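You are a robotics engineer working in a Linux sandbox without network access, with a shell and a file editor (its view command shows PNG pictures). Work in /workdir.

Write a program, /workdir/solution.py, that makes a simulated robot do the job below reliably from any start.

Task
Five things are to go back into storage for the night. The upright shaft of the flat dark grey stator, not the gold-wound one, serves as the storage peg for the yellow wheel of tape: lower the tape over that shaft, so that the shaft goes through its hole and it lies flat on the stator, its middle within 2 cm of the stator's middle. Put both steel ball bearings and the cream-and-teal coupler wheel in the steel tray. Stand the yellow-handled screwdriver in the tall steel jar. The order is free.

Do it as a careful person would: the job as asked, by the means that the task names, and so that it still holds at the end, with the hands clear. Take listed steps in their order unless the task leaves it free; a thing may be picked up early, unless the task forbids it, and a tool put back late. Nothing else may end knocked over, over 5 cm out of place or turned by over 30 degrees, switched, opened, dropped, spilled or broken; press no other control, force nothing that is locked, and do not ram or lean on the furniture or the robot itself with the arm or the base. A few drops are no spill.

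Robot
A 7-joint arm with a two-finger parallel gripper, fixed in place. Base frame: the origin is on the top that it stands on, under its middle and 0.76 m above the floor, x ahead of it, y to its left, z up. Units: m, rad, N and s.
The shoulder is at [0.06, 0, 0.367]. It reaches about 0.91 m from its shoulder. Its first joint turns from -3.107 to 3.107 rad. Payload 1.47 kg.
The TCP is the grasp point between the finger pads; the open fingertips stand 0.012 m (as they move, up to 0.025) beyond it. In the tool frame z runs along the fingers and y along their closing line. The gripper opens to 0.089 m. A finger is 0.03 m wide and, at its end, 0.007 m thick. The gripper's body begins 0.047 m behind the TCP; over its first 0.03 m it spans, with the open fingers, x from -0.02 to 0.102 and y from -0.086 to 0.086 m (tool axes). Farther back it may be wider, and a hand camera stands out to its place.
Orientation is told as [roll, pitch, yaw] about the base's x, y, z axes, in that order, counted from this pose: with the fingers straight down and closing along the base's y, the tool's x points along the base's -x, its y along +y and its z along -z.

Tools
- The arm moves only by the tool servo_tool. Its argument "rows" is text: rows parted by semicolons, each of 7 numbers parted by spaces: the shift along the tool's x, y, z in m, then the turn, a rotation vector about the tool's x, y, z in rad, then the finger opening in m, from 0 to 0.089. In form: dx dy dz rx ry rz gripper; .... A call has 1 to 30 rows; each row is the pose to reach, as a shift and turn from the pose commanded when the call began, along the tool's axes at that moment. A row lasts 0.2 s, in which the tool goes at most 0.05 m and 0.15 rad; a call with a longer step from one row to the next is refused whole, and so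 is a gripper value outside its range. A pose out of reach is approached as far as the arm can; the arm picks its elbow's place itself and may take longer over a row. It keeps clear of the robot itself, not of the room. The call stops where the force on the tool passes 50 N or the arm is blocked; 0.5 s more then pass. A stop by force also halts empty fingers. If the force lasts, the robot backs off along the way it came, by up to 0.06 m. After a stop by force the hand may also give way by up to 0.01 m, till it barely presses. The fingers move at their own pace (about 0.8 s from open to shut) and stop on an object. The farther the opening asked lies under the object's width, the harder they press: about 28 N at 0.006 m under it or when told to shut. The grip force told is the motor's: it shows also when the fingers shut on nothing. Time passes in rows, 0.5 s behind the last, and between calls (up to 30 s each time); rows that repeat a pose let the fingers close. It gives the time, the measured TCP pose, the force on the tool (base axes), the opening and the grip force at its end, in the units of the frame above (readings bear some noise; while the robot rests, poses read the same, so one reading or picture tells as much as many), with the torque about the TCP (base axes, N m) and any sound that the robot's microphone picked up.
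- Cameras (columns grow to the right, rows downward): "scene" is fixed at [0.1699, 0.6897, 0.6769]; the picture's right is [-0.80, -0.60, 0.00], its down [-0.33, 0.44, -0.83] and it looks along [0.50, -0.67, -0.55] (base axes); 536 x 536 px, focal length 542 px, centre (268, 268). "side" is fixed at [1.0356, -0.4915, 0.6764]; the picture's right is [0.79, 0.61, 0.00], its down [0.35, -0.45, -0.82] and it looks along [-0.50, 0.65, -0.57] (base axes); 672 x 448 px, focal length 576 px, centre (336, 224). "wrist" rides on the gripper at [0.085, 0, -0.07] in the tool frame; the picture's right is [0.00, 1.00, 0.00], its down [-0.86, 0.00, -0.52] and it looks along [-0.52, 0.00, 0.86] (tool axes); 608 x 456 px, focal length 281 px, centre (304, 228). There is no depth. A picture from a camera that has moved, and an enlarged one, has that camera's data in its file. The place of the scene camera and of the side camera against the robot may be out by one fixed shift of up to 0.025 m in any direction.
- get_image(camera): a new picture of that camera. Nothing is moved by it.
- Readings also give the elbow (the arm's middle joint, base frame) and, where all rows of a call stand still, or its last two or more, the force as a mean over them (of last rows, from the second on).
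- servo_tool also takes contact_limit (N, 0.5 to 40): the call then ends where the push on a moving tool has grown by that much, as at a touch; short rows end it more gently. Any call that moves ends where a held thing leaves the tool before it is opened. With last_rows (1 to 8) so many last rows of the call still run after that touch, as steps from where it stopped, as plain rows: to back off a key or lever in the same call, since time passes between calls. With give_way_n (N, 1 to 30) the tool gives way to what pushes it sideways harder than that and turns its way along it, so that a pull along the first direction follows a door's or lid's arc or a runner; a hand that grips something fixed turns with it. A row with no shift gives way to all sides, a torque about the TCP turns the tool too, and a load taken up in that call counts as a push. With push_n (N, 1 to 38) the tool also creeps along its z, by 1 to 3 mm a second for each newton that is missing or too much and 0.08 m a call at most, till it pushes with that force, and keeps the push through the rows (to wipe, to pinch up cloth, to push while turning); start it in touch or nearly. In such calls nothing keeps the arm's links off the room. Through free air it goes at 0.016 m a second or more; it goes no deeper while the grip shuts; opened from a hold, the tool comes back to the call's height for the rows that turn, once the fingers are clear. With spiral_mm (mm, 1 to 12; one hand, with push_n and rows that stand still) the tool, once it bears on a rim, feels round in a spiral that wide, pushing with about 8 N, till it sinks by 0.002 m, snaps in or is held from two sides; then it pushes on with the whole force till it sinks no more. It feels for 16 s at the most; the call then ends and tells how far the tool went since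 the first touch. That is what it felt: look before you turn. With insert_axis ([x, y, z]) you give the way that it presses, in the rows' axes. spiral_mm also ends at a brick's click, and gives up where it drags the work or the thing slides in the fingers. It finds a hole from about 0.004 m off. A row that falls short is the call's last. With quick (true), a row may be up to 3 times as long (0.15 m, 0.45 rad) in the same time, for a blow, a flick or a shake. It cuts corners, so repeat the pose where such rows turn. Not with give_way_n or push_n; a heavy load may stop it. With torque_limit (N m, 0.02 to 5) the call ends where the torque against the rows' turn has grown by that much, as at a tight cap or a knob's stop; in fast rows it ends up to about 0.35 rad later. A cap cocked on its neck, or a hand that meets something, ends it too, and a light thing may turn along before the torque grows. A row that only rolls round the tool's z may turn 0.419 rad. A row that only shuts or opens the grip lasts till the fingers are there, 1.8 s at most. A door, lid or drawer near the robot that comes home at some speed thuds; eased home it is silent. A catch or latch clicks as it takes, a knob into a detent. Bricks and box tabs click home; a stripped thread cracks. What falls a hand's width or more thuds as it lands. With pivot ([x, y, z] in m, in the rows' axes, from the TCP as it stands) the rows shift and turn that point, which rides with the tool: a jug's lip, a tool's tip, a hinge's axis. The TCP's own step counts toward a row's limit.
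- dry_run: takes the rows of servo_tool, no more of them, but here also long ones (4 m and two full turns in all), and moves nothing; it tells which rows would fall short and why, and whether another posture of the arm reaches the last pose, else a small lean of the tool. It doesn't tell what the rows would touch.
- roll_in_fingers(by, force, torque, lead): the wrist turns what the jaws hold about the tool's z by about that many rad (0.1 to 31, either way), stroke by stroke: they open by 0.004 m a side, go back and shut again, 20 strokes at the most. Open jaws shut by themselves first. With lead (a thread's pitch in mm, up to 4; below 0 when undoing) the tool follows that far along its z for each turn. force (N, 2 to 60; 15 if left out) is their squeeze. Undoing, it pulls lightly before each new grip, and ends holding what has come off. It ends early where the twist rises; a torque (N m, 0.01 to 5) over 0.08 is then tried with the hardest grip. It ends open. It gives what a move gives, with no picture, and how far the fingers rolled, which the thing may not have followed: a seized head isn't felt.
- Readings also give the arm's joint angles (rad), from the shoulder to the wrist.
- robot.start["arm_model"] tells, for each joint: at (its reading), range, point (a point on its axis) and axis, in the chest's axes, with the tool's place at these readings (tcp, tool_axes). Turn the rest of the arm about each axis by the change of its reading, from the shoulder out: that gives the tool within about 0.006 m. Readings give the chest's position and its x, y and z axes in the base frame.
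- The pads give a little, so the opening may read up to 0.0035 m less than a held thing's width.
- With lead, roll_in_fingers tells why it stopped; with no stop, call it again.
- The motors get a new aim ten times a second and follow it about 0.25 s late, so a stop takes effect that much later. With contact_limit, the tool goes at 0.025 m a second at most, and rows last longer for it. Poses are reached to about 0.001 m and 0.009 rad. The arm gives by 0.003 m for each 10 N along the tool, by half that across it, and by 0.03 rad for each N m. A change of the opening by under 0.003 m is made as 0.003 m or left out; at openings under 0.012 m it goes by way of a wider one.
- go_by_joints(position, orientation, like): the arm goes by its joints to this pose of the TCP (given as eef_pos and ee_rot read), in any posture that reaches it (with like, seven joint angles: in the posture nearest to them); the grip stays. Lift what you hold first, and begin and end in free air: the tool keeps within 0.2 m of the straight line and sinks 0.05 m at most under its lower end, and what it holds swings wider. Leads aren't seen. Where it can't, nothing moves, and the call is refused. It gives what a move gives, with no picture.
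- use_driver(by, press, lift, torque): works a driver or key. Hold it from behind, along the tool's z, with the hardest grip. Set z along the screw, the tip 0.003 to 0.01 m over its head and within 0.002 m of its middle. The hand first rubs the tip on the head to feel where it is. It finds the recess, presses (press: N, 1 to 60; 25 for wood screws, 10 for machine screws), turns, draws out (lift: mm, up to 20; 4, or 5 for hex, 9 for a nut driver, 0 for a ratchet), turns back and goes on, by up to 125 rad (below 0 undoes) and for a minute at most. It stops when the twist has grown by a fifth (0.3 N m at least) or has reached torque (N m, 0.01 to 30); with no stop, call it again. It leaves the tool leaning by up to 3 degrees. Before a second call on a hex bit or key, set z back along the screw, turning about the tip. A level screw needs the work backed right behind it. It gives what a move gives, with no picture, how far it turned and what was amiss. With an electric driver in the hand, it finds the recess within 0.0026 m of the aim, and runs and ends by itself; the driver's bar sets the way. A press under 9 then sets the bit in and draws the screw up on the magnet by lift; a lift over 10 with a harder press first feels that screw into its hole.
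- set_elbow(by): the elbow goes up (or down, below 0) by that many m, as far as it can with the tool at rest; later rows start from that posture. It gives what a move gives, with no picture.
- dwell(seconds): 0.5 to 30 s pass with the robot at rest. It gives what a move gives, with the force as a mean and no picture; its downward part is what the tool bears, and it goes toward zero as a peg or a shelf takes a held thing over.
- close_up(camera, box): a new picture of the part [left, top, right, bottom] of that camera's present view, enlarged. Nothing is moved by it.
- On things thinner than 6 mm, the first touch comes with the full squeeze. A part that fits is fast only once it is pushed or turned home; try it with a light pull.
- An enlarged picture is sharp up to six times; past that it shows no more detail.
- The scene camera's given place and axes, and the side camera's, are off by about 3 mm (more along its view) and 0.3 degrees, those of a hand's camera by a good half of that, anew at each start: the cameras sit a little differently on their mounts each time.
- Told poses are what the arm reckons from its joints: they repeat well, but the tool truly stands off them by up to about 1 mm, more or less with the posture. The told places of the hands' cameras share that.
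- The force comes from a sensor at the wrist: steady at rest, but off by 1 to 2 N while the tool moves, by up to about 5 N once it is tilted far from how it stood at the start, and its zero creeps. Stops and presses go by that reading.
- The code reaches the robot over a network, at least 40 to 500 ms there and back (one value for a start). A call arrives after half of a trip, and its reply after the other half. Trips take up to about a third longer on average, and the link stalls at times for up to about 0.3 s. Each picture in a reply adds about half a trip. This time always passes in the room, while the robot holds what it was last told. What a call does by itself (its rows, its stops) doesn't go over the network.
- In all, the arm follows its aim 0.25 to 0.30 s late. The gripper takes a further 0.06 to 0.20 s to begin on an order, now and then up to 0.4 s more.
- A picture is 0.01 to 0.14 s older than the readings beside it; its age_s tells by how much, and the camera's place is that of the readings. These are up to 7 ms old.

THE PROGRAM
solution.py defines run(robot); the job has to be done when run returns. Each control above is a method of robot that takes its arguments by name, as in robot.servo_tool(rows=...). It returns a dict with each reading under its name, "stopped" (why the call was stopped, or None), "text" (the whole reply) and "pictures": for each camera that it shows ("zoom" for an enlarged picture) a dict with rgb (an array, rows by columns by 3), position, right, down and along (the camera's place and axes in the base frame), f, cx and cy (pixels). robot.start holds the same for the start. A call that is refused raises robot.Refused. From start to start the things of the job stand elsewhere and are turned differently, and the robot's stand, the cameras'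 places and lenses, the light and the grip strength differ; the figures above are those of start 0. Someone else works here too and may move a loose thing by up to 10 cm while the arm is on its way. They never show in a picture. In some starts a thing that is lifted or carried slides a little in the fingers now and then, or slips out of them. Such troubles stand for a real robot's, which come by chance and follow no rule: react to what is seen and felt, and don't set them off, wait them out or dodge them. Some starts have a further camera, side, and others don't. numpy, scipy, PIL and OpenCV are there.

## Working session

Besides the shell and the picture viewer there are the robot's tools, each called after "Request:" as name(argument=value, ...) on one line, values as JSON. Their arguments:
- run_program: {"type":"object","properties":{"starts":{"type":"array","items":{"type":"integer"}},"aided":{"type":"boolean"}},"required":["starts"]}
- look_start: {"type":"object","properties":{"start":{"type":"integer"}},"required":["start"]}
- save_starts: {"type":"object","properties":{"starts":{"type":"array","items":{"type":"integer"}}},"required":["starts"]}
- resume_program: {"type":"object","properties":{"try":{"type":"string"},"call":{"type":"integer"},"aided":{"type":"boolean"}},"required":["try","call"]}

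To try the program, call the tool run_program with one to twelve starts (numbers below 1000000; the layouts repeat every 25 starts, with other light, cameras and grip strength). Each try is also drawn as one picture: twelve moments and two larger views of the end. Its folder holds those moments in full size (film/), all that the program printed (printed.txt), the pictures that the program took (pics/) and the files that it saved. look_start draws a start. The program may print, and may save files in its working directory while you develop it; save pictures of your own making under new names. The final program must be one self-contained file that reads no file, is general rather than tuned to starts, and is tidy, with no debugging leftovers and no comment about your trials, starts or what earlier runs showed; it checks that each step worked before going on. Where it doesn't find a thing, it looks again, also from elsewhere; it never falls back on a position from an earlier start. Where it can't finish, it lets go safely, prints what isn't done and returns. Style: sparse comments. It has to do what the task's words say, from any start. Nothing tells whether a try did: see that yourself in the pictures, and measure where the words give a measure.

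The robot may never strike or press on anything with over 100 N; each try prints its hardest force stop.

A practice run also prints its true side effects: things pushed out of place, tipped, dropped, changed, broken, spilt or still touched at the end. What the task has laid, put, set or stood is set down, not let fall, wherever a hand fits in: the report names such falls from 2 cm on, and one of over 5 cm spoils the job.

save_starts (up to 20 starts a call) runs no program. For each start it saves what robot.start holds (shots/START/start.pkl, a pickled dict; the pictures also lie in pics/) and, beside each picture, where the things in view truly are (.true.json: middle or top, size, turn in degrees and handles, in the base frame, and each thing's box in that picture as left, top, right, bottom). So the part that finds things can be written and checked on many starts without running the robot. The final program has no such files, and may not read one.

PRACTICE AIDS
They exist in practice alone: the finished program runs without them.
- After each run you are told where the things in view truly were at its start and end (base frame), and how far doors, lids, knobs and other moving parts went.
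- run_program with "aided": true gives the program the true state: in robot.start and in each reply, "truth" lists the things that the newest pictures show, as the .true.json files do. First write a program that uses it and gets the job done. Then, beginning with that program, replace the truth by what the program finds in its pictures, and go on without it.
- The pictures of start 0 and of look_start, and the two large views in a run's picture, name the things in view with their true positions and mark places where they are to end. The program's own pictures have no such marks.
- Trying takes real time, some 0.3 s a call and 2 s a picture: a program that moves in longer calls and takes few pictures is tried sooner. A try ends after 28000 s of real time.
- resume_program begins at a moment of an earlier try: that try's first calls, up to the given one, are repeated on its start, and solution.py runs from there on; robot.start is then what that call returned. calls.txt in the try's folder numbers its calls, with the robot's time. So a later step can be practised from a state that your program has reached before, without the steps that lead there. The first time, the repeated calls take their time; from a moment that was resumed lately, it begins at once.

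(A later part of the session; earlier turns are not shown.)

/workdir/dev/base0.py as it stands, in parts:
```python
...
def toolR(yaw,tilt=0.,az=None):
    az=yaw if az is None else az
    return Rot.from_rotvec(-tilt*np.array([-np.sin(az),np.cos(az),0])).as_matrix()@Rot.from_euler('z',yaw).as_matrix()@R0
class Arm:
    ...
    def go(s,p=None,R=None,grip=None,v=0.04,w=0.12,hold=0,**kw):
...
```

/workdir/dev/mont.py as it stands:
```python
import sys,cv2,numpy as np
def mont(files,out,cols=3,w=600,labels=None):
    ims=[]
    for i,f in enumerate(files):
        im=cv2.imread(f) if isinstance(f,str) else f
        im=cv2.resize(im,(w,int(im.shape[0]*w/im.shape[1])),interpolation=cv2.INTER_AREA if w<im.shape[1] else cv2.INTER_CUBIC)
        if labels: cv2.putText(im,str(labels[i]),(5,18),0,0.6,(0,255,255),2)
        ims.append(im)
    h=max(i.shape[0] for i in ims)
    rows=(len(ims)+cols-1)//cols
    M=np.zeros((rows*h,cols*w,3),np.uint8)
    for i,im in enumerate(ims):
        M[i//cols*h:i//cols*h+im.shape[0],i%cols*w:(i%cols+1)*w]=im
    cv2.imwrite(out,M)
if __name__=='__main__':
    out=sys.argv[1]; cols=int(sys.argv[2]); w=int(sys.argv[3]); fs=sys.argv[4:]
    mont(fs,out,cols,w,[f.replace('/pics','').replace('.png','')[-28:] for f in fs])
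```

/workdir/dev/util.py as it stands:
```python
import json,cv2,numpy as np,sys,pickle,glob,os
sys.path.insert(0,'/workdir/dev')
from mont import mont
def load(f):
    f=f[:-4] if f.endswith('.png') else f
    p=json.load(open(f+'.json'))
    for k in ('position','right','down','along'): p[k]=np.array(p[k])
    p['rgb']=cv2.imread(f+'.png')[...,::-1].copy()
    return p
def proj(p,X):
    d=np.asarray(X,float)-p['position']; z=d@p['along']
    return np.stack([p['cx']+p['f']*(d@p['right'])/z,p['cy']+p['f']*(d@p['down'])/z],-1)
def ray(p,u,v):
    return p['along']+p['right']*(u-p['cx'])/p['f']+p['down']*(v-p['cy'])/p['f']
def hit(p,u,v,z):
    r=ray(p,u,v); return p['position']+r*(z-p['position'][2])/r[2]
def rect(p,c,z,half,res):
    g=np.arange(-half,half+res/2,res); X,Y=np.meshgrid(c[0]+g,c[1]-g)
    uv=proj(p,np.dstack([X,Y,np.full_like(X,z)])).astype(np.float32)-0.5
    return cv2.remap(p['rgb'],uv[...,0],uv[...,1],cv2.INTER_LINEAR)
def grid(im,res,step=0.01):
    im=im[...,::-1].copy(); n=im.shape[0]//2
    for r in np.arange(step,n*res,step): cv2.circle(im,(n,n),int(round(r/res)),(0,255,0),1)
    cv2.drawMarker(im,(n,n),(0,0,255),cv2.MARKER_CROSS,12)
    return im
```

View /workdir/v/a.png

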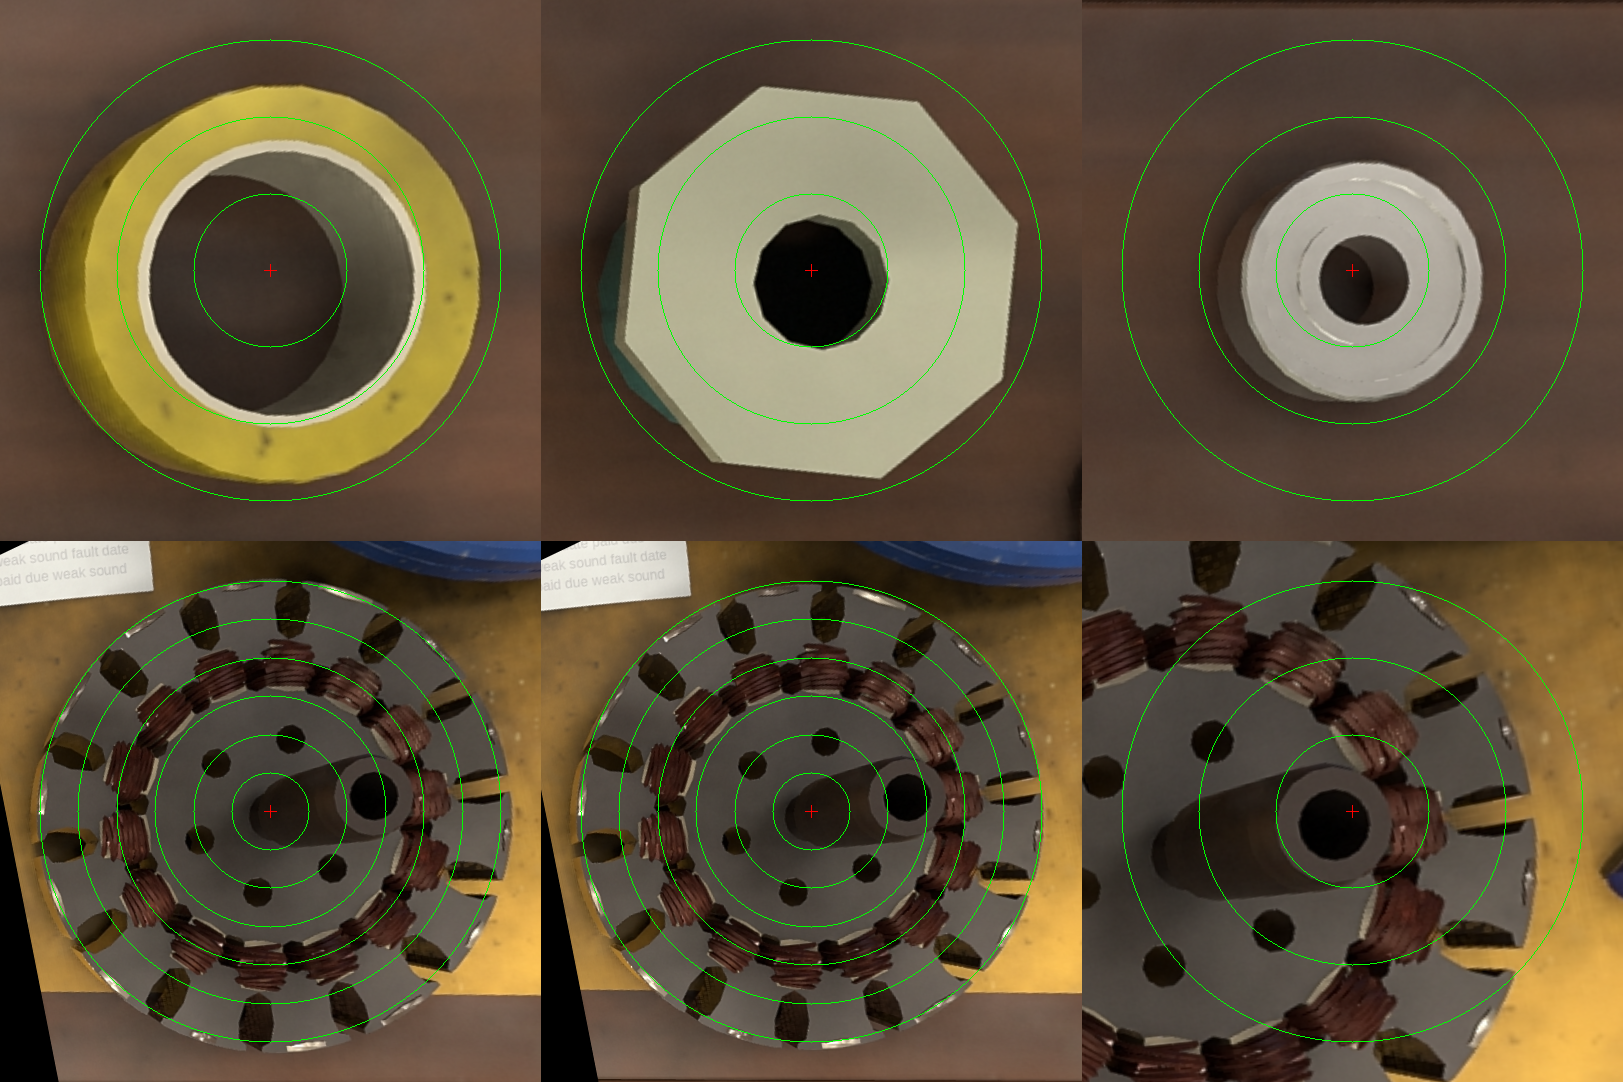

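```bash
cd /workdir; cat > dev/m2.py <<'E'
from util import *
for s in range(0,40,2):
    st=pickle.load(open(f'shots/{s}/start.pkl','rb'))
    o=[]
    for c in st['pictures']:
        if c=='wrist': continue
        p=st['pictures'][c]
        o.append((c,np.round(hit(p,p['cx'],p['cy'],0),2).tolist(),int(p['f']),p['rgb'].shape[:2]))
    print(s,o,st['pictures']['wrist']['f'],st['joint angles'])
E
python3 dev/m2.py
cat dev/base0.py > solution.py; cat >> solution.py <<'E'
import pickle
def run(robot):
    a=Arm(robot)
    T={}
    for t in robot.start['truth']: T.setdefault(t['name'],t)
    log=[]
    def snap(c='wrist'):
        o=robot.get_image(camera=c); log.append((c,o['pictures'][c],o['truth'],a.p,a.R)); print(a.o['joint angles'],a.o['elbow'])
    pc=robot.start['pictures']['scene']
    c=np.array(T['half-stripped stator']['centre'])*0.4+np.array(T['steel parts tray']['centre'])*0.6
    az=np.arctan2(c[1],c[0]-0.06)
    e=np.array([np.cos(az),np.sin(az),0]); s=np.array([0.06,0,0])
    h=a.p-s; h[2]=0
    a.go(s+h/np.linalg.norm(h)*0.33+[0,0,0.42])
    a.go(s+e*0.36+[0,0,0.42],toolR(az+1.6))
    a.go(s+e*0.36+[0,0,0.36],toolR(az+np.pi,0.5,az))
    snap(); snap('scene')
    a.go(s+e*0.55+[0,0,0.34],toolR(az+np.pi,0.55,az)); snap()
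    a.go(s+e*0.72+[0,0,0.34],toolR(az+np.pi,0.7,az)); snap()
    pickle.dump(log,open('log.pkl','wb'))
E
```

```text
0 [('scene', [0.78, -0.13, 0.0], 541, (536, 536)), ('side', [0.45, 0.27, 0.0], 576, (448, 672))] 281.2 [-0.92, -0.25, 0.349, 2.084, 0.089, 1.293, 2.538]
2 [('scene', [0.52, 0.27, 0.0], 548, (536, 536)), ('side', [0.68, 0.26, 0.0], 548, (448, 672))] 281.2 [0.705, 0.042, 0.129, 1.791, -0.005, 1.309, -2.306]
4 [('scene', [0.52, 0.18, 0.0], 569, (536, 536)), ('side', [0.58, 0.35, 0.0], 569, (448, 672))] 281.2 [1.658, -0.613, -1.127, 2.215, -0.574, 1.274, -2.34]
6 [('scene', [0.45, 0.23, 0.0], 636, (536, 536)), ('side', [0.5, 0.01, 0.0], 381, (448, 672))] 281.2 [-0.817, -0.211, 0.101, 2.087, 0.023, 1.265, 2.416]
8 [('scene', [0.61, -0.28, 0.0], 487, (536, 536)), ('side', [0.44, -0.62, 0.0], 491, (448, 672))] 281.2 [-1.426, -0.33, 0.082, 2.334, 0.03, 1.138, 1.782]
10 [('scene', [0.55, 0.37, 0.0], 529, (536, 536)), ('side', [0.52, 0.17, 0.0], 514, (448, 672))] 281.2 [-1.751, -0.881, 1.134, 2.149, 0.778, 1.496, 2.257]
12 [('scene', [0.46, -0.15, 0.0], 431, (536, 536)), ('side', [0.48, -0.12, 0.0], 615, (448, 672))] 281.2 [1.388, -0.789, -1.077, 2.276, -0.693, 1.368, -2.508]
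14 [('scene', [0.44, 0.2, 0.0], 520, (536, 536)), ('side', [0.65, 0.29, 0.0], 459, (448, 672))] 281.2 [1.183, -0.632, -0.621, 2.3, -0.358, 1.391, -2.414]
16 [('scene', [0.58, 0.26, 0.0], 562, (536, 536)), ('side', [0.42, 0.32, -0.0], 526, (448, 672))] 281.2 [0.997, 0.007, 0.108, 1.974, 0.0, 1.159, -2.035]
18 [('scene', [0.51, -0.0, 0.0], 736, (536, 536)), ('side', [0.49, 0.24, 0.0], 615, (448, 672))] 281.2 [1.258, -0.993, -0.733, 2.276, -0.6, 1.691, -2.421]
20 [('scene', [0.39, 0.3, 0.0], 467, (536, 536)), ('side', [0.57, 0.43, 0.0], 615, (448, 672))] 281.2 [-0.824, -0.29, 0.23, 2.091, 0.068, 1.333, 2.524]
22 [('scene', [0.44, 0.3, 0.0], 736, (536, 536)), ('side', [0.44, 0.16, 0.0], 583, (448, 672))] 281.2 [-1.862, -0.888, 1.175, 2.185, 0.806, 1.452, 2.142]
24 [('scene', [0.62, 0.23, 0.0], 736, (536, 536)), ('side', [0.6, 0.12, 0.0], 467, (448, 672))] 281.2 [0.447, 0.009, 0.11, 1.815, 0.0, 1.316, -2.585]
26 [('scene', [0.49, -0.06, 0.0], 510, (536, 536)), ('side', [0.69, -0.09, 0.0], 521, (448, 672))] 281.2 [-0.787, -0.227, 0.15, 2.077, 0.035, 1.29, 2.491]
28 [('scene', [0.52, 0.23, 0.0], 736, (536, 536)), ('side', [0.49, 0.25, 0.0], 615, (448, 672))] 281.2 [-0.525, -0.599, 0.134, 2.281, 0.075, 1.454, 2.719]
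30 [('scene', [0.49, 0.26, 0.0], 461, (536, 536)), ('side', [0.68, -0.09, 0.0], 615, (448, 672))] 281.2 [1.089, -0.627, -0.461, 2.269, -0.265, 1.452, -2.403]
32 [('scene', [0.65, 0.33, 0.0], 587, (536, 536)), ('side', [0.54, 0.22, 0.0], 615, (448, 672))] 281.2 [-1.058, -0.258, 0.574, 2.225, 0.154, 1.14, 2.58]
34 [('scene', [0.55, 0.17, 0.0], 543, (536, 536)), ('side', [0.56, 0.05, 0.0], 436, (448, 672))] 281.2 [-1.78, -0.819, 1.115, 2.124, 0.719, 1.485, 2.236]
36 [('scene', [0.57, 0.27, 0.0], 643, (536, 536)), ('side', [0.69, 0.27, 0.0], 615, (448, 672))] 281.2 [0.698, 0.054, 0.105, 1.909, -0.007, 1.178, -2.339]
38 [('scene', [0.56, 0.22, 0.0], 481, (536, 536)), ('side', [0.68, -0.13, 0.0], 615, (448, 672))] 281.2 [1.435, -0.752, -1.087, 2.025, -0.651, 1.536, -2.628]
```

Request:
run_program(starts=[2,12], aided=true)

```text
start 2: the program ran to its end; ended at 8 s after 9 calls; force stops 0; side effects: none; picture: runs/004_start2/film.png
truly, at the start (base frame, m): insulating tape roll middle [0.726, 0.201, 0.009], turned -160.0 degrees; half-stripped stator middle [0.598, 0.187, 0.013], turned 93.0 degrees; ball bearing middle [0.371, 0.154, 0.005], turned -41.0 degrees; steel parts tray middle [0.839, -0.028, 0.018], turned 108.0 degrees; ball bearing middle [0.466, 0.129, 0.005], turned -78.0 degrees; mixer coupler middle [0.624, 0.043, 0.013], turned -172.0 degrees; yellow screwdriver middle [0.433, 0.036, 0.008], turned 70.0 degrees; steel mixer jar middle [0.84, 0.148, 0.062], turned 0.0 degrees; blue pipe stand middle [0.785, 0.338, 0.048], turned 0.0 degrees; 130 mm rewound stator middle [0.384, 0.58, 0.338], turned 0.0 degrees; 130 mm burnt stator middle [0.384, 0.58, 0.312], turned 46.0 degrees; 130 mm old stator middle [0.383, 0.581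, 0.287], turned 10.0 degrees; 130 mm old stator middle [0.383, 0.58, 0.262], turned -133.0 degrees; split pin packet middle [0.5, 0.574, 0.278], turned 20.0 degrees; 110 mm eight-pole stator middle [0.248, 0.563, 0.289], turned 0.0 degrees; 130 mm burnt stator middle [0.382, 0.58, 0.237], turned 94.0 degrees
truly, at the end (base frame, m): insulating tape roll middle [0.726, 0.201, 0.009], turned -160.0 degrees; half-stripped stator middle [0.598, 0.187, 0.013], turned 93.0 degrees; ball bearing middle [0.371, 0.154, 0.005], turned -41.0 degrees; steel parts tray middle [0.839, -0.028, 0.018], turned 108.0 degrees; ball bearing middle [0.466, 0.129, 0.005], turned -78.0 degrees; mixer coupler middle [0.624, 0.043, 0.013], turned -172.0 degrees; yellow screwdriver middle [0.433, 0.036, 0.008], turned 70.0 degrees; steel mixer jar middle [0.84, 0.148, 0.062], turned 0.0 degrees; blue pipe stand middle [0.785, 0.338, 0.048], turned 0.0 degrees; test probe middle [0.466, 0.168, 0.003], turned 90.0 degrees; test probe middle [0.473, 0.188, 0.003], turned 90.0 degrees; stator shaft middle [0.598, 0.187, 0.046], slid to 0.0 (shut 0.0, open 0.01)
truly, parts that move: stator shaft slides from 0 (shut) to 10 (open) mm: 0 at the start, 0 to 0 on the way, 0 at the end
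go [0.2824 0.2438 0.42  ] -> [0.2822, 0.2435, 0.4202] [0.002, -0.002, 0.0] F [0.2, 0.0, -0.1] T [0.01, 0.03, -0.01] gap 0.0889 0.0 t 1.6 None [] real 2.4
go [0.4187 0.0305 0.42  ] -> [0.4017, 0.0584, 0.4194] [0.005, 0.005, 1.475] F [0.1, 0.0, 0.1] T [0.01, 0.01, 0.0] gap 0.0889 0.1 t 5.0 None [] real 6.4
go [0.4187 0.0305 0.36  ] -> [0.4019, 0.0577, 0.4198] [0.004, 0.005, 1.473] F [0.1, 0.1, -0.1] T [-0.02, 0.01, 0.0] gap 0.0889 0.1 t 5.8 None [] real 1.5
[2.616, -1.815, -0.405, 1.993, -1.196, 2.724, -3.06] [0.327, -0.1299, 0.343]
[2.616, -1.815, -0.405, 1.993, -1.196, 2.724, -3.06] [0.327, -0.1299, 0.343]
go [0.608  0.0466 0.34  ] -> [0.4019, 0.0576, 0.4198] [0.004, 0.005, 1.473] F [0.1, 0.1, 0.0] T [0.0, 0.01, 0.0] gap 0.0889 0.1 t 6.9 None [] real 1.9
[2.616, -1.815, -0.405, 1.993, -1.196, 2.724, -3.06] [0.327, -0.1299, 0.343]
go [0.7774 0.061  0.34  ] -> [0.4019, 0.0576, 0.4198] [0.004, 0.005, 1.473] F [0.1, 0.1, -0.1] T [-0.01, 0.02, 0.0] gap 0.0889 0.2 t 7.8 None [] real 1.7
[2.616, -1.815, -0.405, 1.993, -1.196, 2.724, -3.06] [0.327, -0.1299, 0.343]

start 12: the program ran to its end; ended at 9 s after 9 calls; force stops 0; side effects: none; picture: runs/004_start12/film.png
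truly, at the start (base frame, m): insulating tape roll middle [0.261, -0.423, 0.009], turned -134.0 degrees; half-stripped stator middle [0.477, -0.145, 0.013], turned -37.0 degrees; ball bearing middle [0.487, -0.324, 0.005], turned 47.0 degrees; steel parts tray middle [0.412, -0.514, 0.018], turned -120.0 degrees; ball bearing middle [0.272, -0.044, 0.005], turned -148.0 degrees; mixer coupler middle [0.192, -0.378, 0.013], turned -49.0 degrees; yellow screwdriver middle [0.191, -0.21, 0.008], turned 25.0 degrees; steel mixer jar middle [0.683, -0.491, 0.061], turned -55.0 degrees; blue pipe stand middle [0.653, -0.245, 0.048], turned -45.0 degrees; split pin packet middle [0.618, 0.123, 0.278], turned -25.0 degrees; 130 mm rewound stator middle [0.54, 0.21, 0.338], turned -45.0 degrees; 130 mm burnt stator middle [0.54, 0.21, 0.312], turned 1.0 degrees; 130 mm old stator middle [0.54, 0.21, 0.287], turned -35.0 degrees; 124 mm rewound stator middle [0.63, 0.114, 0.263], turned -45.0 degrees; 130 mm old stator middle [0.54, 0.21, 0.262], turned -178.0 degrees; 124 mm burnt stator middle [0.629, 0.115, 0.237], turned -61.0 degrees
truly, at the end (base frame, m): insulating tape roll middle [0.261, -0.423, 0.009], turned -134.0 degrees; half-stripped stator middle [0.477, -0.145, 0.013], turned -37.0 degrees; ball bearing middle [0.487, -0.324, 0.005], turned 47.0 degrees; steel parts tray middle [0.412, -0.514, 0.018], turned -120.0 degrees; ball bearing middle [0.272, -0.044, 0.005], turned -148.0 degrees; mixer coupler middle [0.192, -0.378, 0.013], turned -49.0 degrees; yellow screwdriver middle [0.191, -0.21, 0.008], turned 25.0 degrees; steel mixer jar middle [0.683, -0.491, 0.061], turned -55.0 degrees; blue pipe stand middle [0.653, -0.245, 0.048], turned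 -45.0 degrees; stator shaft middle [0.477, -0.145, 0.046], slid to 0.0 (shut 0.0, open 0.01); test probe middle [0.307, -0.14, 0.003], turned 45.0 degrees; test probe middle [0.326, -0.131, 0.003], turned 45.0 degrees; test lead middle [0.365, -0.015, 0.03]; test lead middle [0.352, -0.016, 0.028]; 128 mm rewound stator middle [0.657, -0.241, 0.131], turned -45.0 degrees; test bulb middle [0.547, 0.039, 0.1], turned -33.0 degrees
truly, parts that move: stator shaft slides from 0 (shut) to 10 (open) mm: 0 at the start, 0 to 0 on the way, 0 at the end
go [0.3897 0.0134 0.42  ] -> [0.3892, 0.0134, 0.4205] [0.001, -0.005, 0.0] F [0.1, -0.4, 0.0] T [0.06, 0.01, 0.0] gap 0.0889 0.1 t 1.3 None [] real 2.3
go [ 0.3185 -0.2506  0.42  ] -> [0.3312, -0.2053, 0.4196] [0.002, -0.002, 0.689] F [0.1, -0.1, 0.0] T [0.01, 0.02, -0.01] gap 0.0889 0.1 t 3.6 None [] real 4.6
go [ 0.3185 -0.2506  0.36  ] -> [0.3313, -0.205, 0.42] [0.0, 0.002, 0.689] F [0.0, -0.1, 0.0] T [0.01, 0.0, 0.0] gap 0.0889 0.0 t 4.6 None [] real 2.2
[1.798, -1.819, -0.398, 2.012, -1.169, 2.723, -3.063] [0.1471, -0.2841, 0.342]
[1.798, -1.819, -0.398, 2.012, -1.169, 2.723, -3.063] [0.1471, -0.2841, 0.342]
go [ 0.4549 -0.3828  0.34  ] -> [0.3313, -0.205, 0.42] [0.0, 0.002, 0.689] F [0.0, 0.0, 0.0] T [0.0, -0.01, 0.01] gap 0.0889 0.0 t 6.7 None [] real 2.0
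[1.798, -1.82, -0.398, 2.012, -1.169, 2.723, -3.063] [0.1471, -0.2841, 0.342]
go [ 0.577  -0.5011  0.34  ] -> [0.3313, -0.205, 0.42] [0.0, 0.002, 0.689] F [0.0, 0.0, -0.1] T [-0.01, 0.01, 0.0] gap 0.0889 0.0 t 8.3 None [] real 2.1
[1.798, -1.82, -0.398, 2.012, -1.169, 2.723, -3.063] [0.1471, -0.2841, 0.342]
```

```bash
cd /workdir; cat > dev/base1.py <<'E'
import time, pickle
import numpy as np
from scipy.spatial.transform import Rotation as Rot
DOWN=np.diag([-1.,1.,-1.])
SH=np.array([0.06,0,0.367])
def wrap(a): return (a+np.pi)%(2*np.pi)-np.pi
def aim(h,t=0.):
    return Rot.from_euler('ZY',[h,-t]).as_matrix()@np.diag([1.,-1.,-1.])
def polar(az,r,z): return np.array([SH[0]+r*np.cos(az),r*np.sin(az),z])
def azim(p): return np.arctan2(p[1],p[0]-SH[0])
class Arm:
    def __init__(s,robot):
        s.r=robot; s.grip=0.089; s.take(robot.start); s.p,s.R=s.mp,s.mR
    def take(s,o):
        s.o=o; s.mp=np.array(o['eef_pos']); s.mR=Rot.from_euler('xyz',o['ee_rot']).as_matrix()@DOWN
        return o
    def rep(s,tag):
        o=s.o
        print(tag,np.round(s.p,4),'->',o['eef_pos'],o['ee_rot'],'F',o['wrist_force'],'T',o['ft_torque'],'gap',o['finger_gap'],o['gripper_force'],'t',o['time_s'],'q',np.round(o['joint angles'],2),o['stopped'] or '')
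    def joints(s,p,R,like):
        s.take(s.r.go_by_joints(position=[float(x) for x in p],orientation=[float(x) for x in Rot.from_matrix(R@DOWN).as_euler('xyz')],like=[float(x) for x in like]))
        s.p,s.R=np.array(p,float),R; s.rep('joints')
    def go(s,p=None,R=None,grip=None,v=0.045,w=0.14,hold=0,**kw):
        p=s.p if p is None else np.array(p,float); R=s.R if R is None else R
        if grip is not None: s.grip=grip
        d=s.R.T@(p-s.p); rv=Rot.from_matrix(s.R.T@R).as_rotvec()
        n=int(max(1,np.ceil(np.linalg.norm(d)/v),np.ceil(np.linalg.norm(rv)/w)))
        n=min(n,30-hold)
        rows=[np.r_[d*(i+1)/n,rv*(i+1)/n,s.grip] for i in range(n)]
        rows+=[rows[-1]]*hold
        o=s.take(s.r.servo_tool(rows='; '.join(' '.join('%.5f'%x for x in r) for r in rows),**kw))
        s.p,s.R=p,R
        s.rep('go')
        if o['stopped'] or np.linalg.norm(s.mp-p)>0.004: s.p,s.R=s.mp,s.mR; print(o['text'].split('\n')[-1])
        return o
E
cat dev/base1.py > solution.py; cat >> solution.py <<'E'
def run(robot):
    a=Arm(robot)
    T={}
    for t in robot.start['truth']: T.setdefault(t['name'],t)
    log=[]
    def snap(c='wrist'):
        o=robot.get_image(camera=c); log.append((c,o['pictures'][c],o['truth'],a.p,a.R))
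    for c,p in robot.start['pictures'].items(): log.append((c,p,robot.start['truth'],a.p,a.R))
    pc=robot.start['pictures']['scene']
    c=np.array(T['half-stripped stator']['centre'])*0.35+np.array(T['steel parts tray']['centre'])*0.65
    az=azim(c)
    a.go(polar(azim(a.p),0.33,0.43))
    a.joints(polar(az,0.34,0.38),aim(az,0.5),[az,-0.3,0,1.8,0,1.0,0])
    snap(); snap('scene')
    a.go(polar(az,0.53,0.33),aim(az,0.55)); snap()
    a.go(polar(az,0.72,0.33),aim(az,0.7)); snap()
    pickle.dump(log,open('log.pkl','wb'))
E
```

```text
(no output)
```

Request:
run_program(starts=[2,12], aided=true)

```text
start 2: the program ran to its end; ended at 11 s after 8 calls; force stops 0; side effects: none; picture: runs/005_start2/film.png
truly, at the start (base frame, m): insulating tape roll middle [0.726, 0.201, 0.009], turned -160.0 degrees; half-stripped stator middle [0.598, 0.187, 0.013], turned 93.0 degrees; ball bearing middle [0.371, 0.154, 0.005], turned -41.0 degrees; steel parts tray middle [0.839, -0.028, 0.018], turned 108.0 degrees; ball bearing middle [0.466, 0.129, 0.005], turned -78.0 degrees; mixer coupler middle [0.624, 0.043, 0.013], turned -172.0 degrees; yellow screwdriver middle [0.433, 0.036, 0.008], turned 70.0 degrees; steel mixer jar middle [0.84, 0.148, 0.062], turned 0.0 degrees; blue pipe stand middle [0.785, 0.338, 0.048], turned 0.0 degrees; 130 mm rewound stator middle [0.384, 0.58, 0.338], turned 0.0 degrees; 130 mm burnt stator middle [0.384, 0.58, 0.312], turned 46.0 degrees; 130 mm old stator middle [0.383, 0.581, 0.287], turned 10.0 degrees; 130 mm old stator middle [0.383, 0.58, 0.262], turned -133.0 degrees; split pin packet middle [0.5, 0.574, 0.278], turned 20.0 degrees; 110 mm eight-pole stator middle [0.248, 0.563, 0.289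], turned 0.0 degrees; 130 mm burnt stator middle [0.382, 0.58, 0.237], turned 94.0 degrees
truly, at the end (base frame, m): insulating tape roll middle [0.726, 0.201, 0.009], turned -160.0 degrees; half-stripped stator middle [0.598, 0.187, 0.013], turned 93.0 degrees; ball bearing middle [0.371, 0.154, 0.005], turned -41.0 degrees; steel parts tray middle [0.839, -0.028, 0.018], turned 108.0 degrees; ball bearing middle [0.466, 0.129, 0.005], turned -78.0 degrees; mixer coupler middle [0.624, 0.043, 0.013], turned -172.0 degrees; yellow screwdriver middle [0.433, 0.036, 0.008], turned 70.0 degrees; steel mixer jar middle [0.84, 0.148, 0.062], turned 0.0 degrees; blue pipe stand middle [0.785, 0.338, 0.048], turned 0.0 degrees; 128 mm rewound stator middle [0.785, 0.344, 0.131], turned 0.0 degrees; stator shaft middle [0.598, 0.187, 0.046], slid to 0.0 (shut 0.0, open 0.01); rotor shell middle [0.785, 0.344, 0.12], turned 0.0 degrees; corrugated card pad middle [0.856, 0.246, 0.001], turned 0.0 degrees; marker cap middle [0.698, 0.291, 0.006], turned -45.0 degrees
truly, parts that move: stator shaft slides from 0 (shut) to 10 (open) mm: 0 at the start, 0 to 0 on the way, 0 at the end
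go [0.2824 0.2438 0.43  ] -> [0.283, 0.2439, 0.4307] [0.0, 0.0, 0.0] F [-0.2, 0.0, 0.0] T [0.02, -0.03, -0.01] gap 0.0889 0.0 t 2.2 q [ 0.7  -0.51  0.1   2.22  0.05  1.43 -2.36] 
joints [0.3992 0.0231 0.38  ] -> [0.3992, 0.0239, 0.3802] [0.0, 0.497, -3.07] F [0.9, 0.2, 0.0] T [-0.03, 0.12, -0.01] gap 0.0889 0.1 t 6.4 q [ 0.94 -1.15 -0.65  2.7  -0.89  1.11  0.69] 
go [0.5888 0.036  0.33  ] -> [0.5887, 0.0353, 0.3295] [0.002, 0.553, -3.074] F [1.1, 0.1, 0.1] T [-0.02, 0.14, -0.01] gap 0.0889 0.1 t 9.0 q [ 1.52 -0.54 -1.38  2.29 -1.03  0.58  0.72] 
go [0.7783 0.0489 0.33  ] -> [0.7785, 0.0494, 0.3296] [0.0, 0.698, -3.068] F [1.5, 0.4, -0.1] T [-0.06, 0.14, -0.05] gap 0.0889 0.1 t 10.7 q [ 2.37 -0.79 -2.06  1.62 -1.22  0.59  0.72]

start 12: the program ran to its end; ended at 12 s after 8 calls; force stops 0; side effects: none; picture: runs/005_start12/film.png
truly, at the start (base frame, m): insulating tape roll middle [0.261, -0.423, 0.009], turned -134.0 degrees; half-stripped stator middle [0.477, -0.145, 0.013], turned -37.0 degrees; ball bearing middle [0.487, -0.324, 0.005], turned 47.0 degrees; steel parts tray middle [0.412, -0.514, 0.018], turned -120.0 degrees; ball bearing middle [0.272, -0.044, 0.005], turned -148.0 degrees; mixer coupler middle [0.192, -0.378, 0.013], turned -49.0 degrees; yellow screwdriver middle [0.191, -0.21, 0.008], turned 25.0 degrees; steel mixer jar middle [0.683, -0.491, 0.061], turned -55.0 degrees; blue pipe stand middle [0.653, -0.245, 0.048], turned -45.0 degrees; split pin packet middle [0.618, 0.123, 0.278], turned -25.0 degrees; 130 mm rewound stator middle [0.54, 0.21, 0.338], turned -45.0 degrees; 130 mm burnt stator middle [0.54, 0.21, 0.312], turned 1.0 degrees; 130 mm old stator middle [0.54, 0.21, 0.287], turned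 -35.0 degrees; 124 mm rewound stator middle [0.63, 0.114, 0.263], turned -45.0 degrees; 130 mm old stator middle [0.54, 0.21, 0.262], turned -178.0 degrees; 124 mm burnt stator middle [0.629, 0.115, 0.237], turned -61.0 degrees
truly, at the end (base frame, m): insulating tape roll middle [0.261, -0.423, 0.009], turned -134.0 degrees; half-stripped stator middle [0.477, -0.145, 0.013], turned -37.0 degrees; ball bearing middle [0.487, -0.324, 0.005], turned 47.0 degrees; steel parts tray middle [0.412, -0.514, 0.018], turned -120.0 degrees; ball bearing middle [0.272, -0.044, 0.005], turned -148.0 degrees; mixer coupler middle [0.192, -0.378, 0.013], turned -49.0 degrees; yellow screwdriver middle [0.191, -0.21, 0.008], turned 25.0 degrees; steel mixer jar middle [0.683, -0.491, 0.061], turned -55.0 degrees; blue pipe stand middle [0.653, -0.245, 0.048], turned -45.0 degrees; 128 mm rewound stator middle [0.657, -0.241, 0.131], turned -45.0 degrees; rotor shell middle [0.657, -0.241, 0.12], turned -45.0 degrees; corrugated card pad middle [0.638, -0.36, 0.002], turned -45.0 degrees; club hammer middle [0.769, -0.594, 0.02], turned -136.0 degrees; marker cap middle [0.558, -0.217, 0.006], turned -90.0 degrees
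truly, parts that move: stator shaft slides from 0 (shut) to 10 (open) mm: 0 at the start, 0 to 0 on the way, 0 at the end; blue motor shaft turns from 0 (shut) to 360 (open) degrees: -0 at the start, -0 to -0 on the way, -0 at the end
go [0.3897 0.0134 0.43  ] -> [0.3899, 0.0139, 0.4303] [0.0, -0.002, 0.002] F [-0.3, -0.1, 0.0] T [0.05, -0.05, -0.01] gap 0.0889 0.1 t 1.4 q [ 1.27 -0.87 -0.78  2.18 -0.57  1.65 -2.49] 
joints [ 0.2972 -0.2436  0.38  ] -> [0.2973, -0.2437, 0.3804] [-0.004, 0.502, 2.341] F [0.3, 0.2, -1.1] T [-0.09, -0.01, -0.02] gap 0.0889 0.0 t 6.0 q [ 0.06 -1.14 -0.64  2.7  -0.89  1.1   0.69] 
go [ 0.4298 -0.3797  0.33  ] -> [0.4294, -0.3799, 0.3306] [0.002, 0.544, 2.344] F [0.4, 0.7, -1.2] T [-0.18, -0.04, -0.04] gap 0.0889 0.0 t 9.0 q [ 0.65 -0.52 -1.38  2.28 -1.    0.59  0.7 ] 
go [ 0.5623 -0.5158  0.33  ] -> [0.5627, -0.515, 0.3306] [0.004, 0.695, 2.351] F [0.5, 0.7, -1.0] T [-0.18, -0.03, -0.08] gap 0.0889 0.0 t 11.4 q [ 1.51 -0.78 -2.08  1.62 -1.2   0.58  0.71]
```

```bash
cd /workdir; ls runs/005_start2 runs/005_start2/pics; python3 dev/mont.py v/a.png 3 600 runs/005_start2/pics/00[1-9]_wrist.png runs/005_start12/pics/00[1-9]_wrist.png runs/005_start12/film/{06,08,11}*.png
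```

```text
runs/005_start2:
calls.txt
film
film.png
log.pkl
pics
printed.txt
solution.py

runs/005_start2/pics:
000_scene.json
000_scene.png
000_side.json
000_side.png
000_wrist.json
000_wrist.png
004_wrist.json
004_wrist.png
005_scene.json
005_scene.png
007_wrist.json
007_wrist.png
009_wrist.json
009_wrist.png
```

View /workdir/v/a.png

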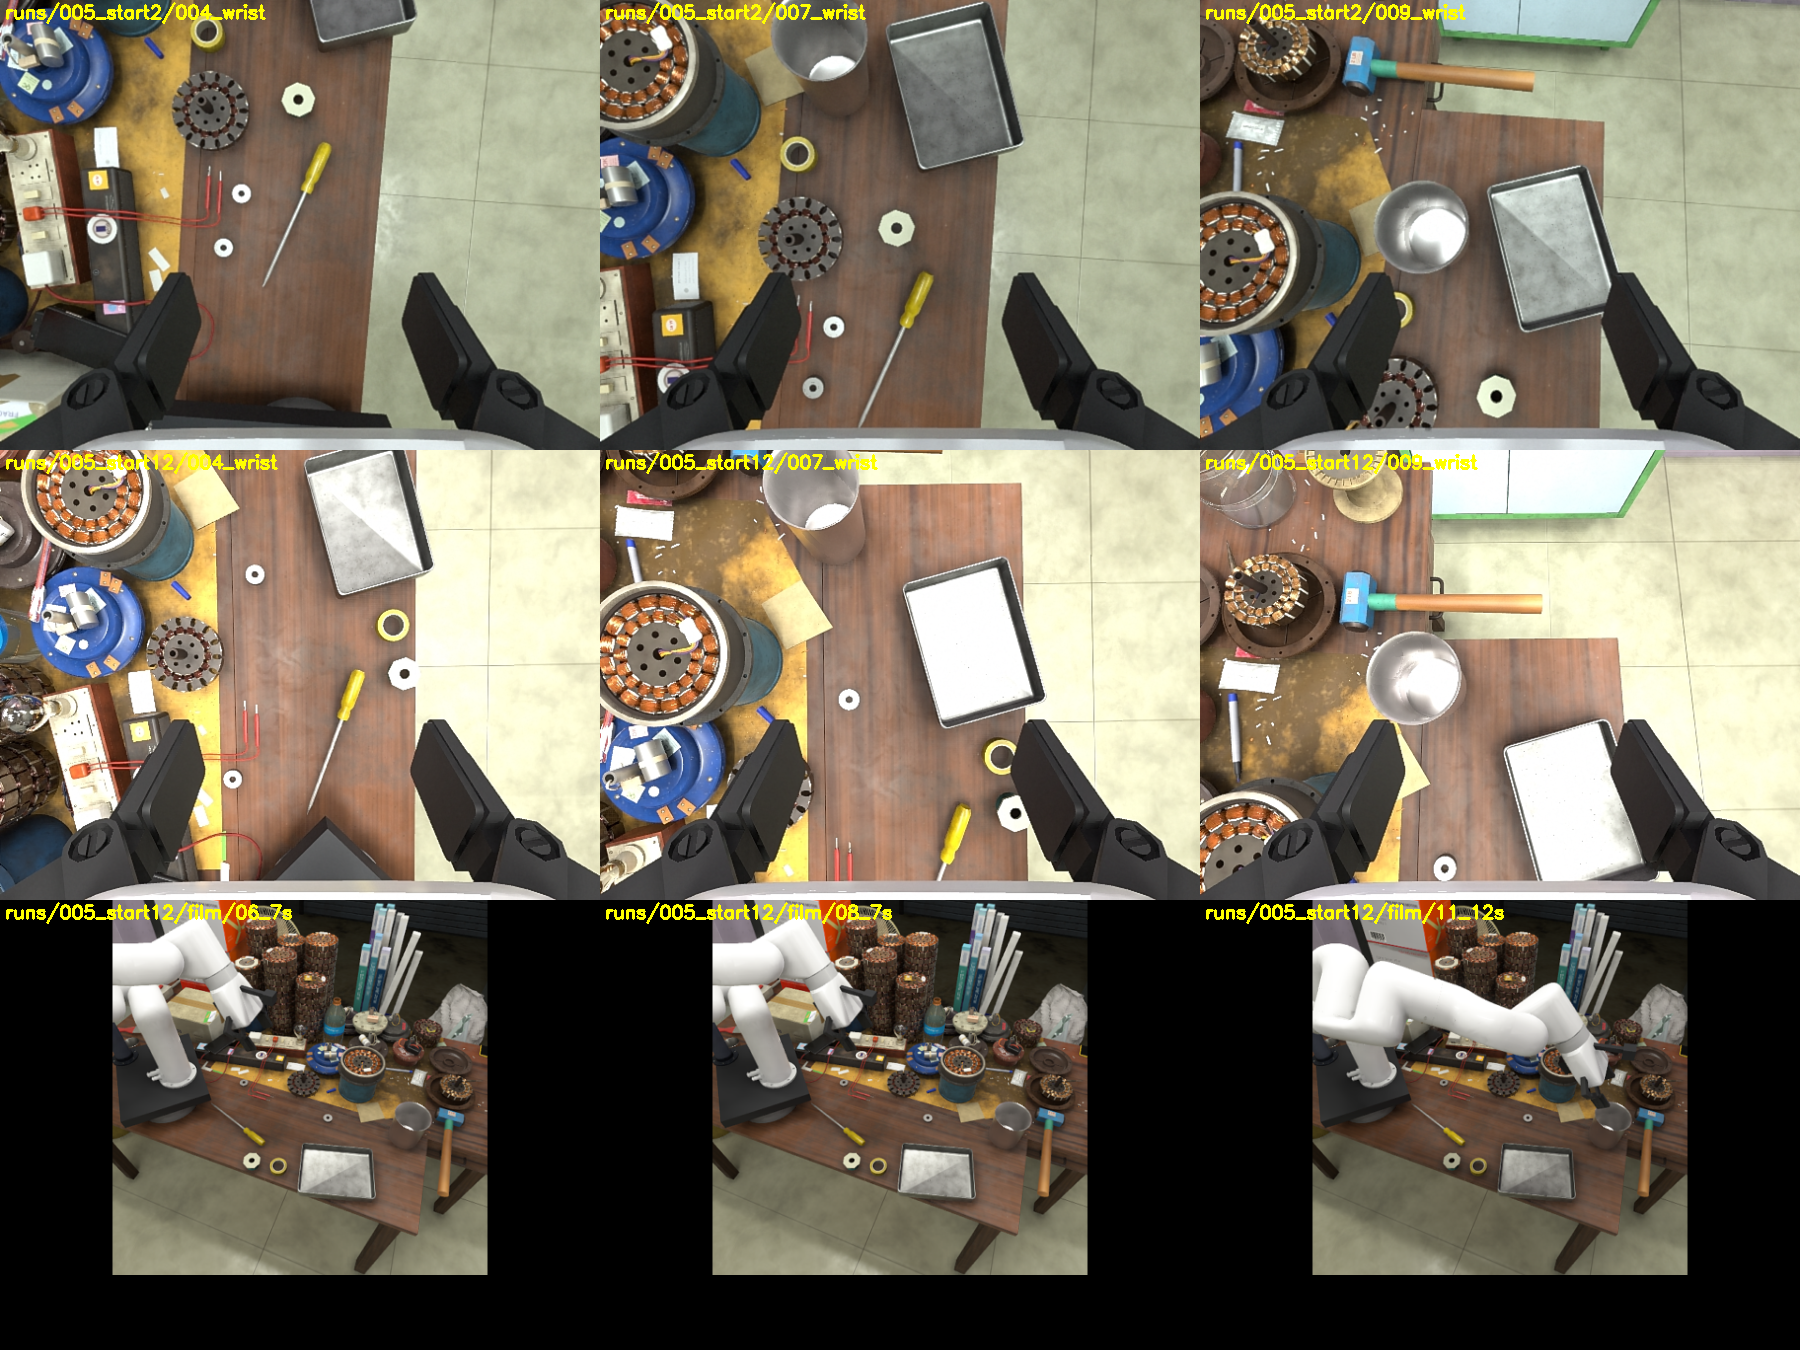

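```bash
cd /workdir; cat dev/base1.py > solution.py; cat >> solution.py <<'E'
def run(robot):
    a=Arm(robot); a.rep=lambda t:None
    T={}
    for t in robot.start['truth']: T.setdefault(t['name'],t)
    log=[]
    def snap(c='wrist'):
        o=robot.get_image(camera=c); log.append((c,o['pictures'][c],o['truth'],a.p,a.R))
    for c,p in robot.start['pictures'].items(): log.append((c,p,robot.start['truth'],a.p,a.R))
    c=np.array(T['half-stripped stator']['centre'])*0.35+np.array(T['steel parts tray']['centre'])*0.65
    az=azim(c)
    a.go(polar(azim(a.p),0.35,0.43))
    a.joints(polar(az,0.42,0.36),aim(az,0.3),[az,-0.3,0,1.8,0,1.0,0])
    snap(); q=[a.o['joint angles'],a.o['elbow']]
    a.go(polar(az,0.58,0.34),aim(az,0.55)); snap()
    a.go(polar(az,0.74,0.34),aim(az,0.7)); snap()
    print(q,a.o['elbow'])
    pickle.dump(log,open('log.pkl','wb'))
E
```

```text
(no output)
```

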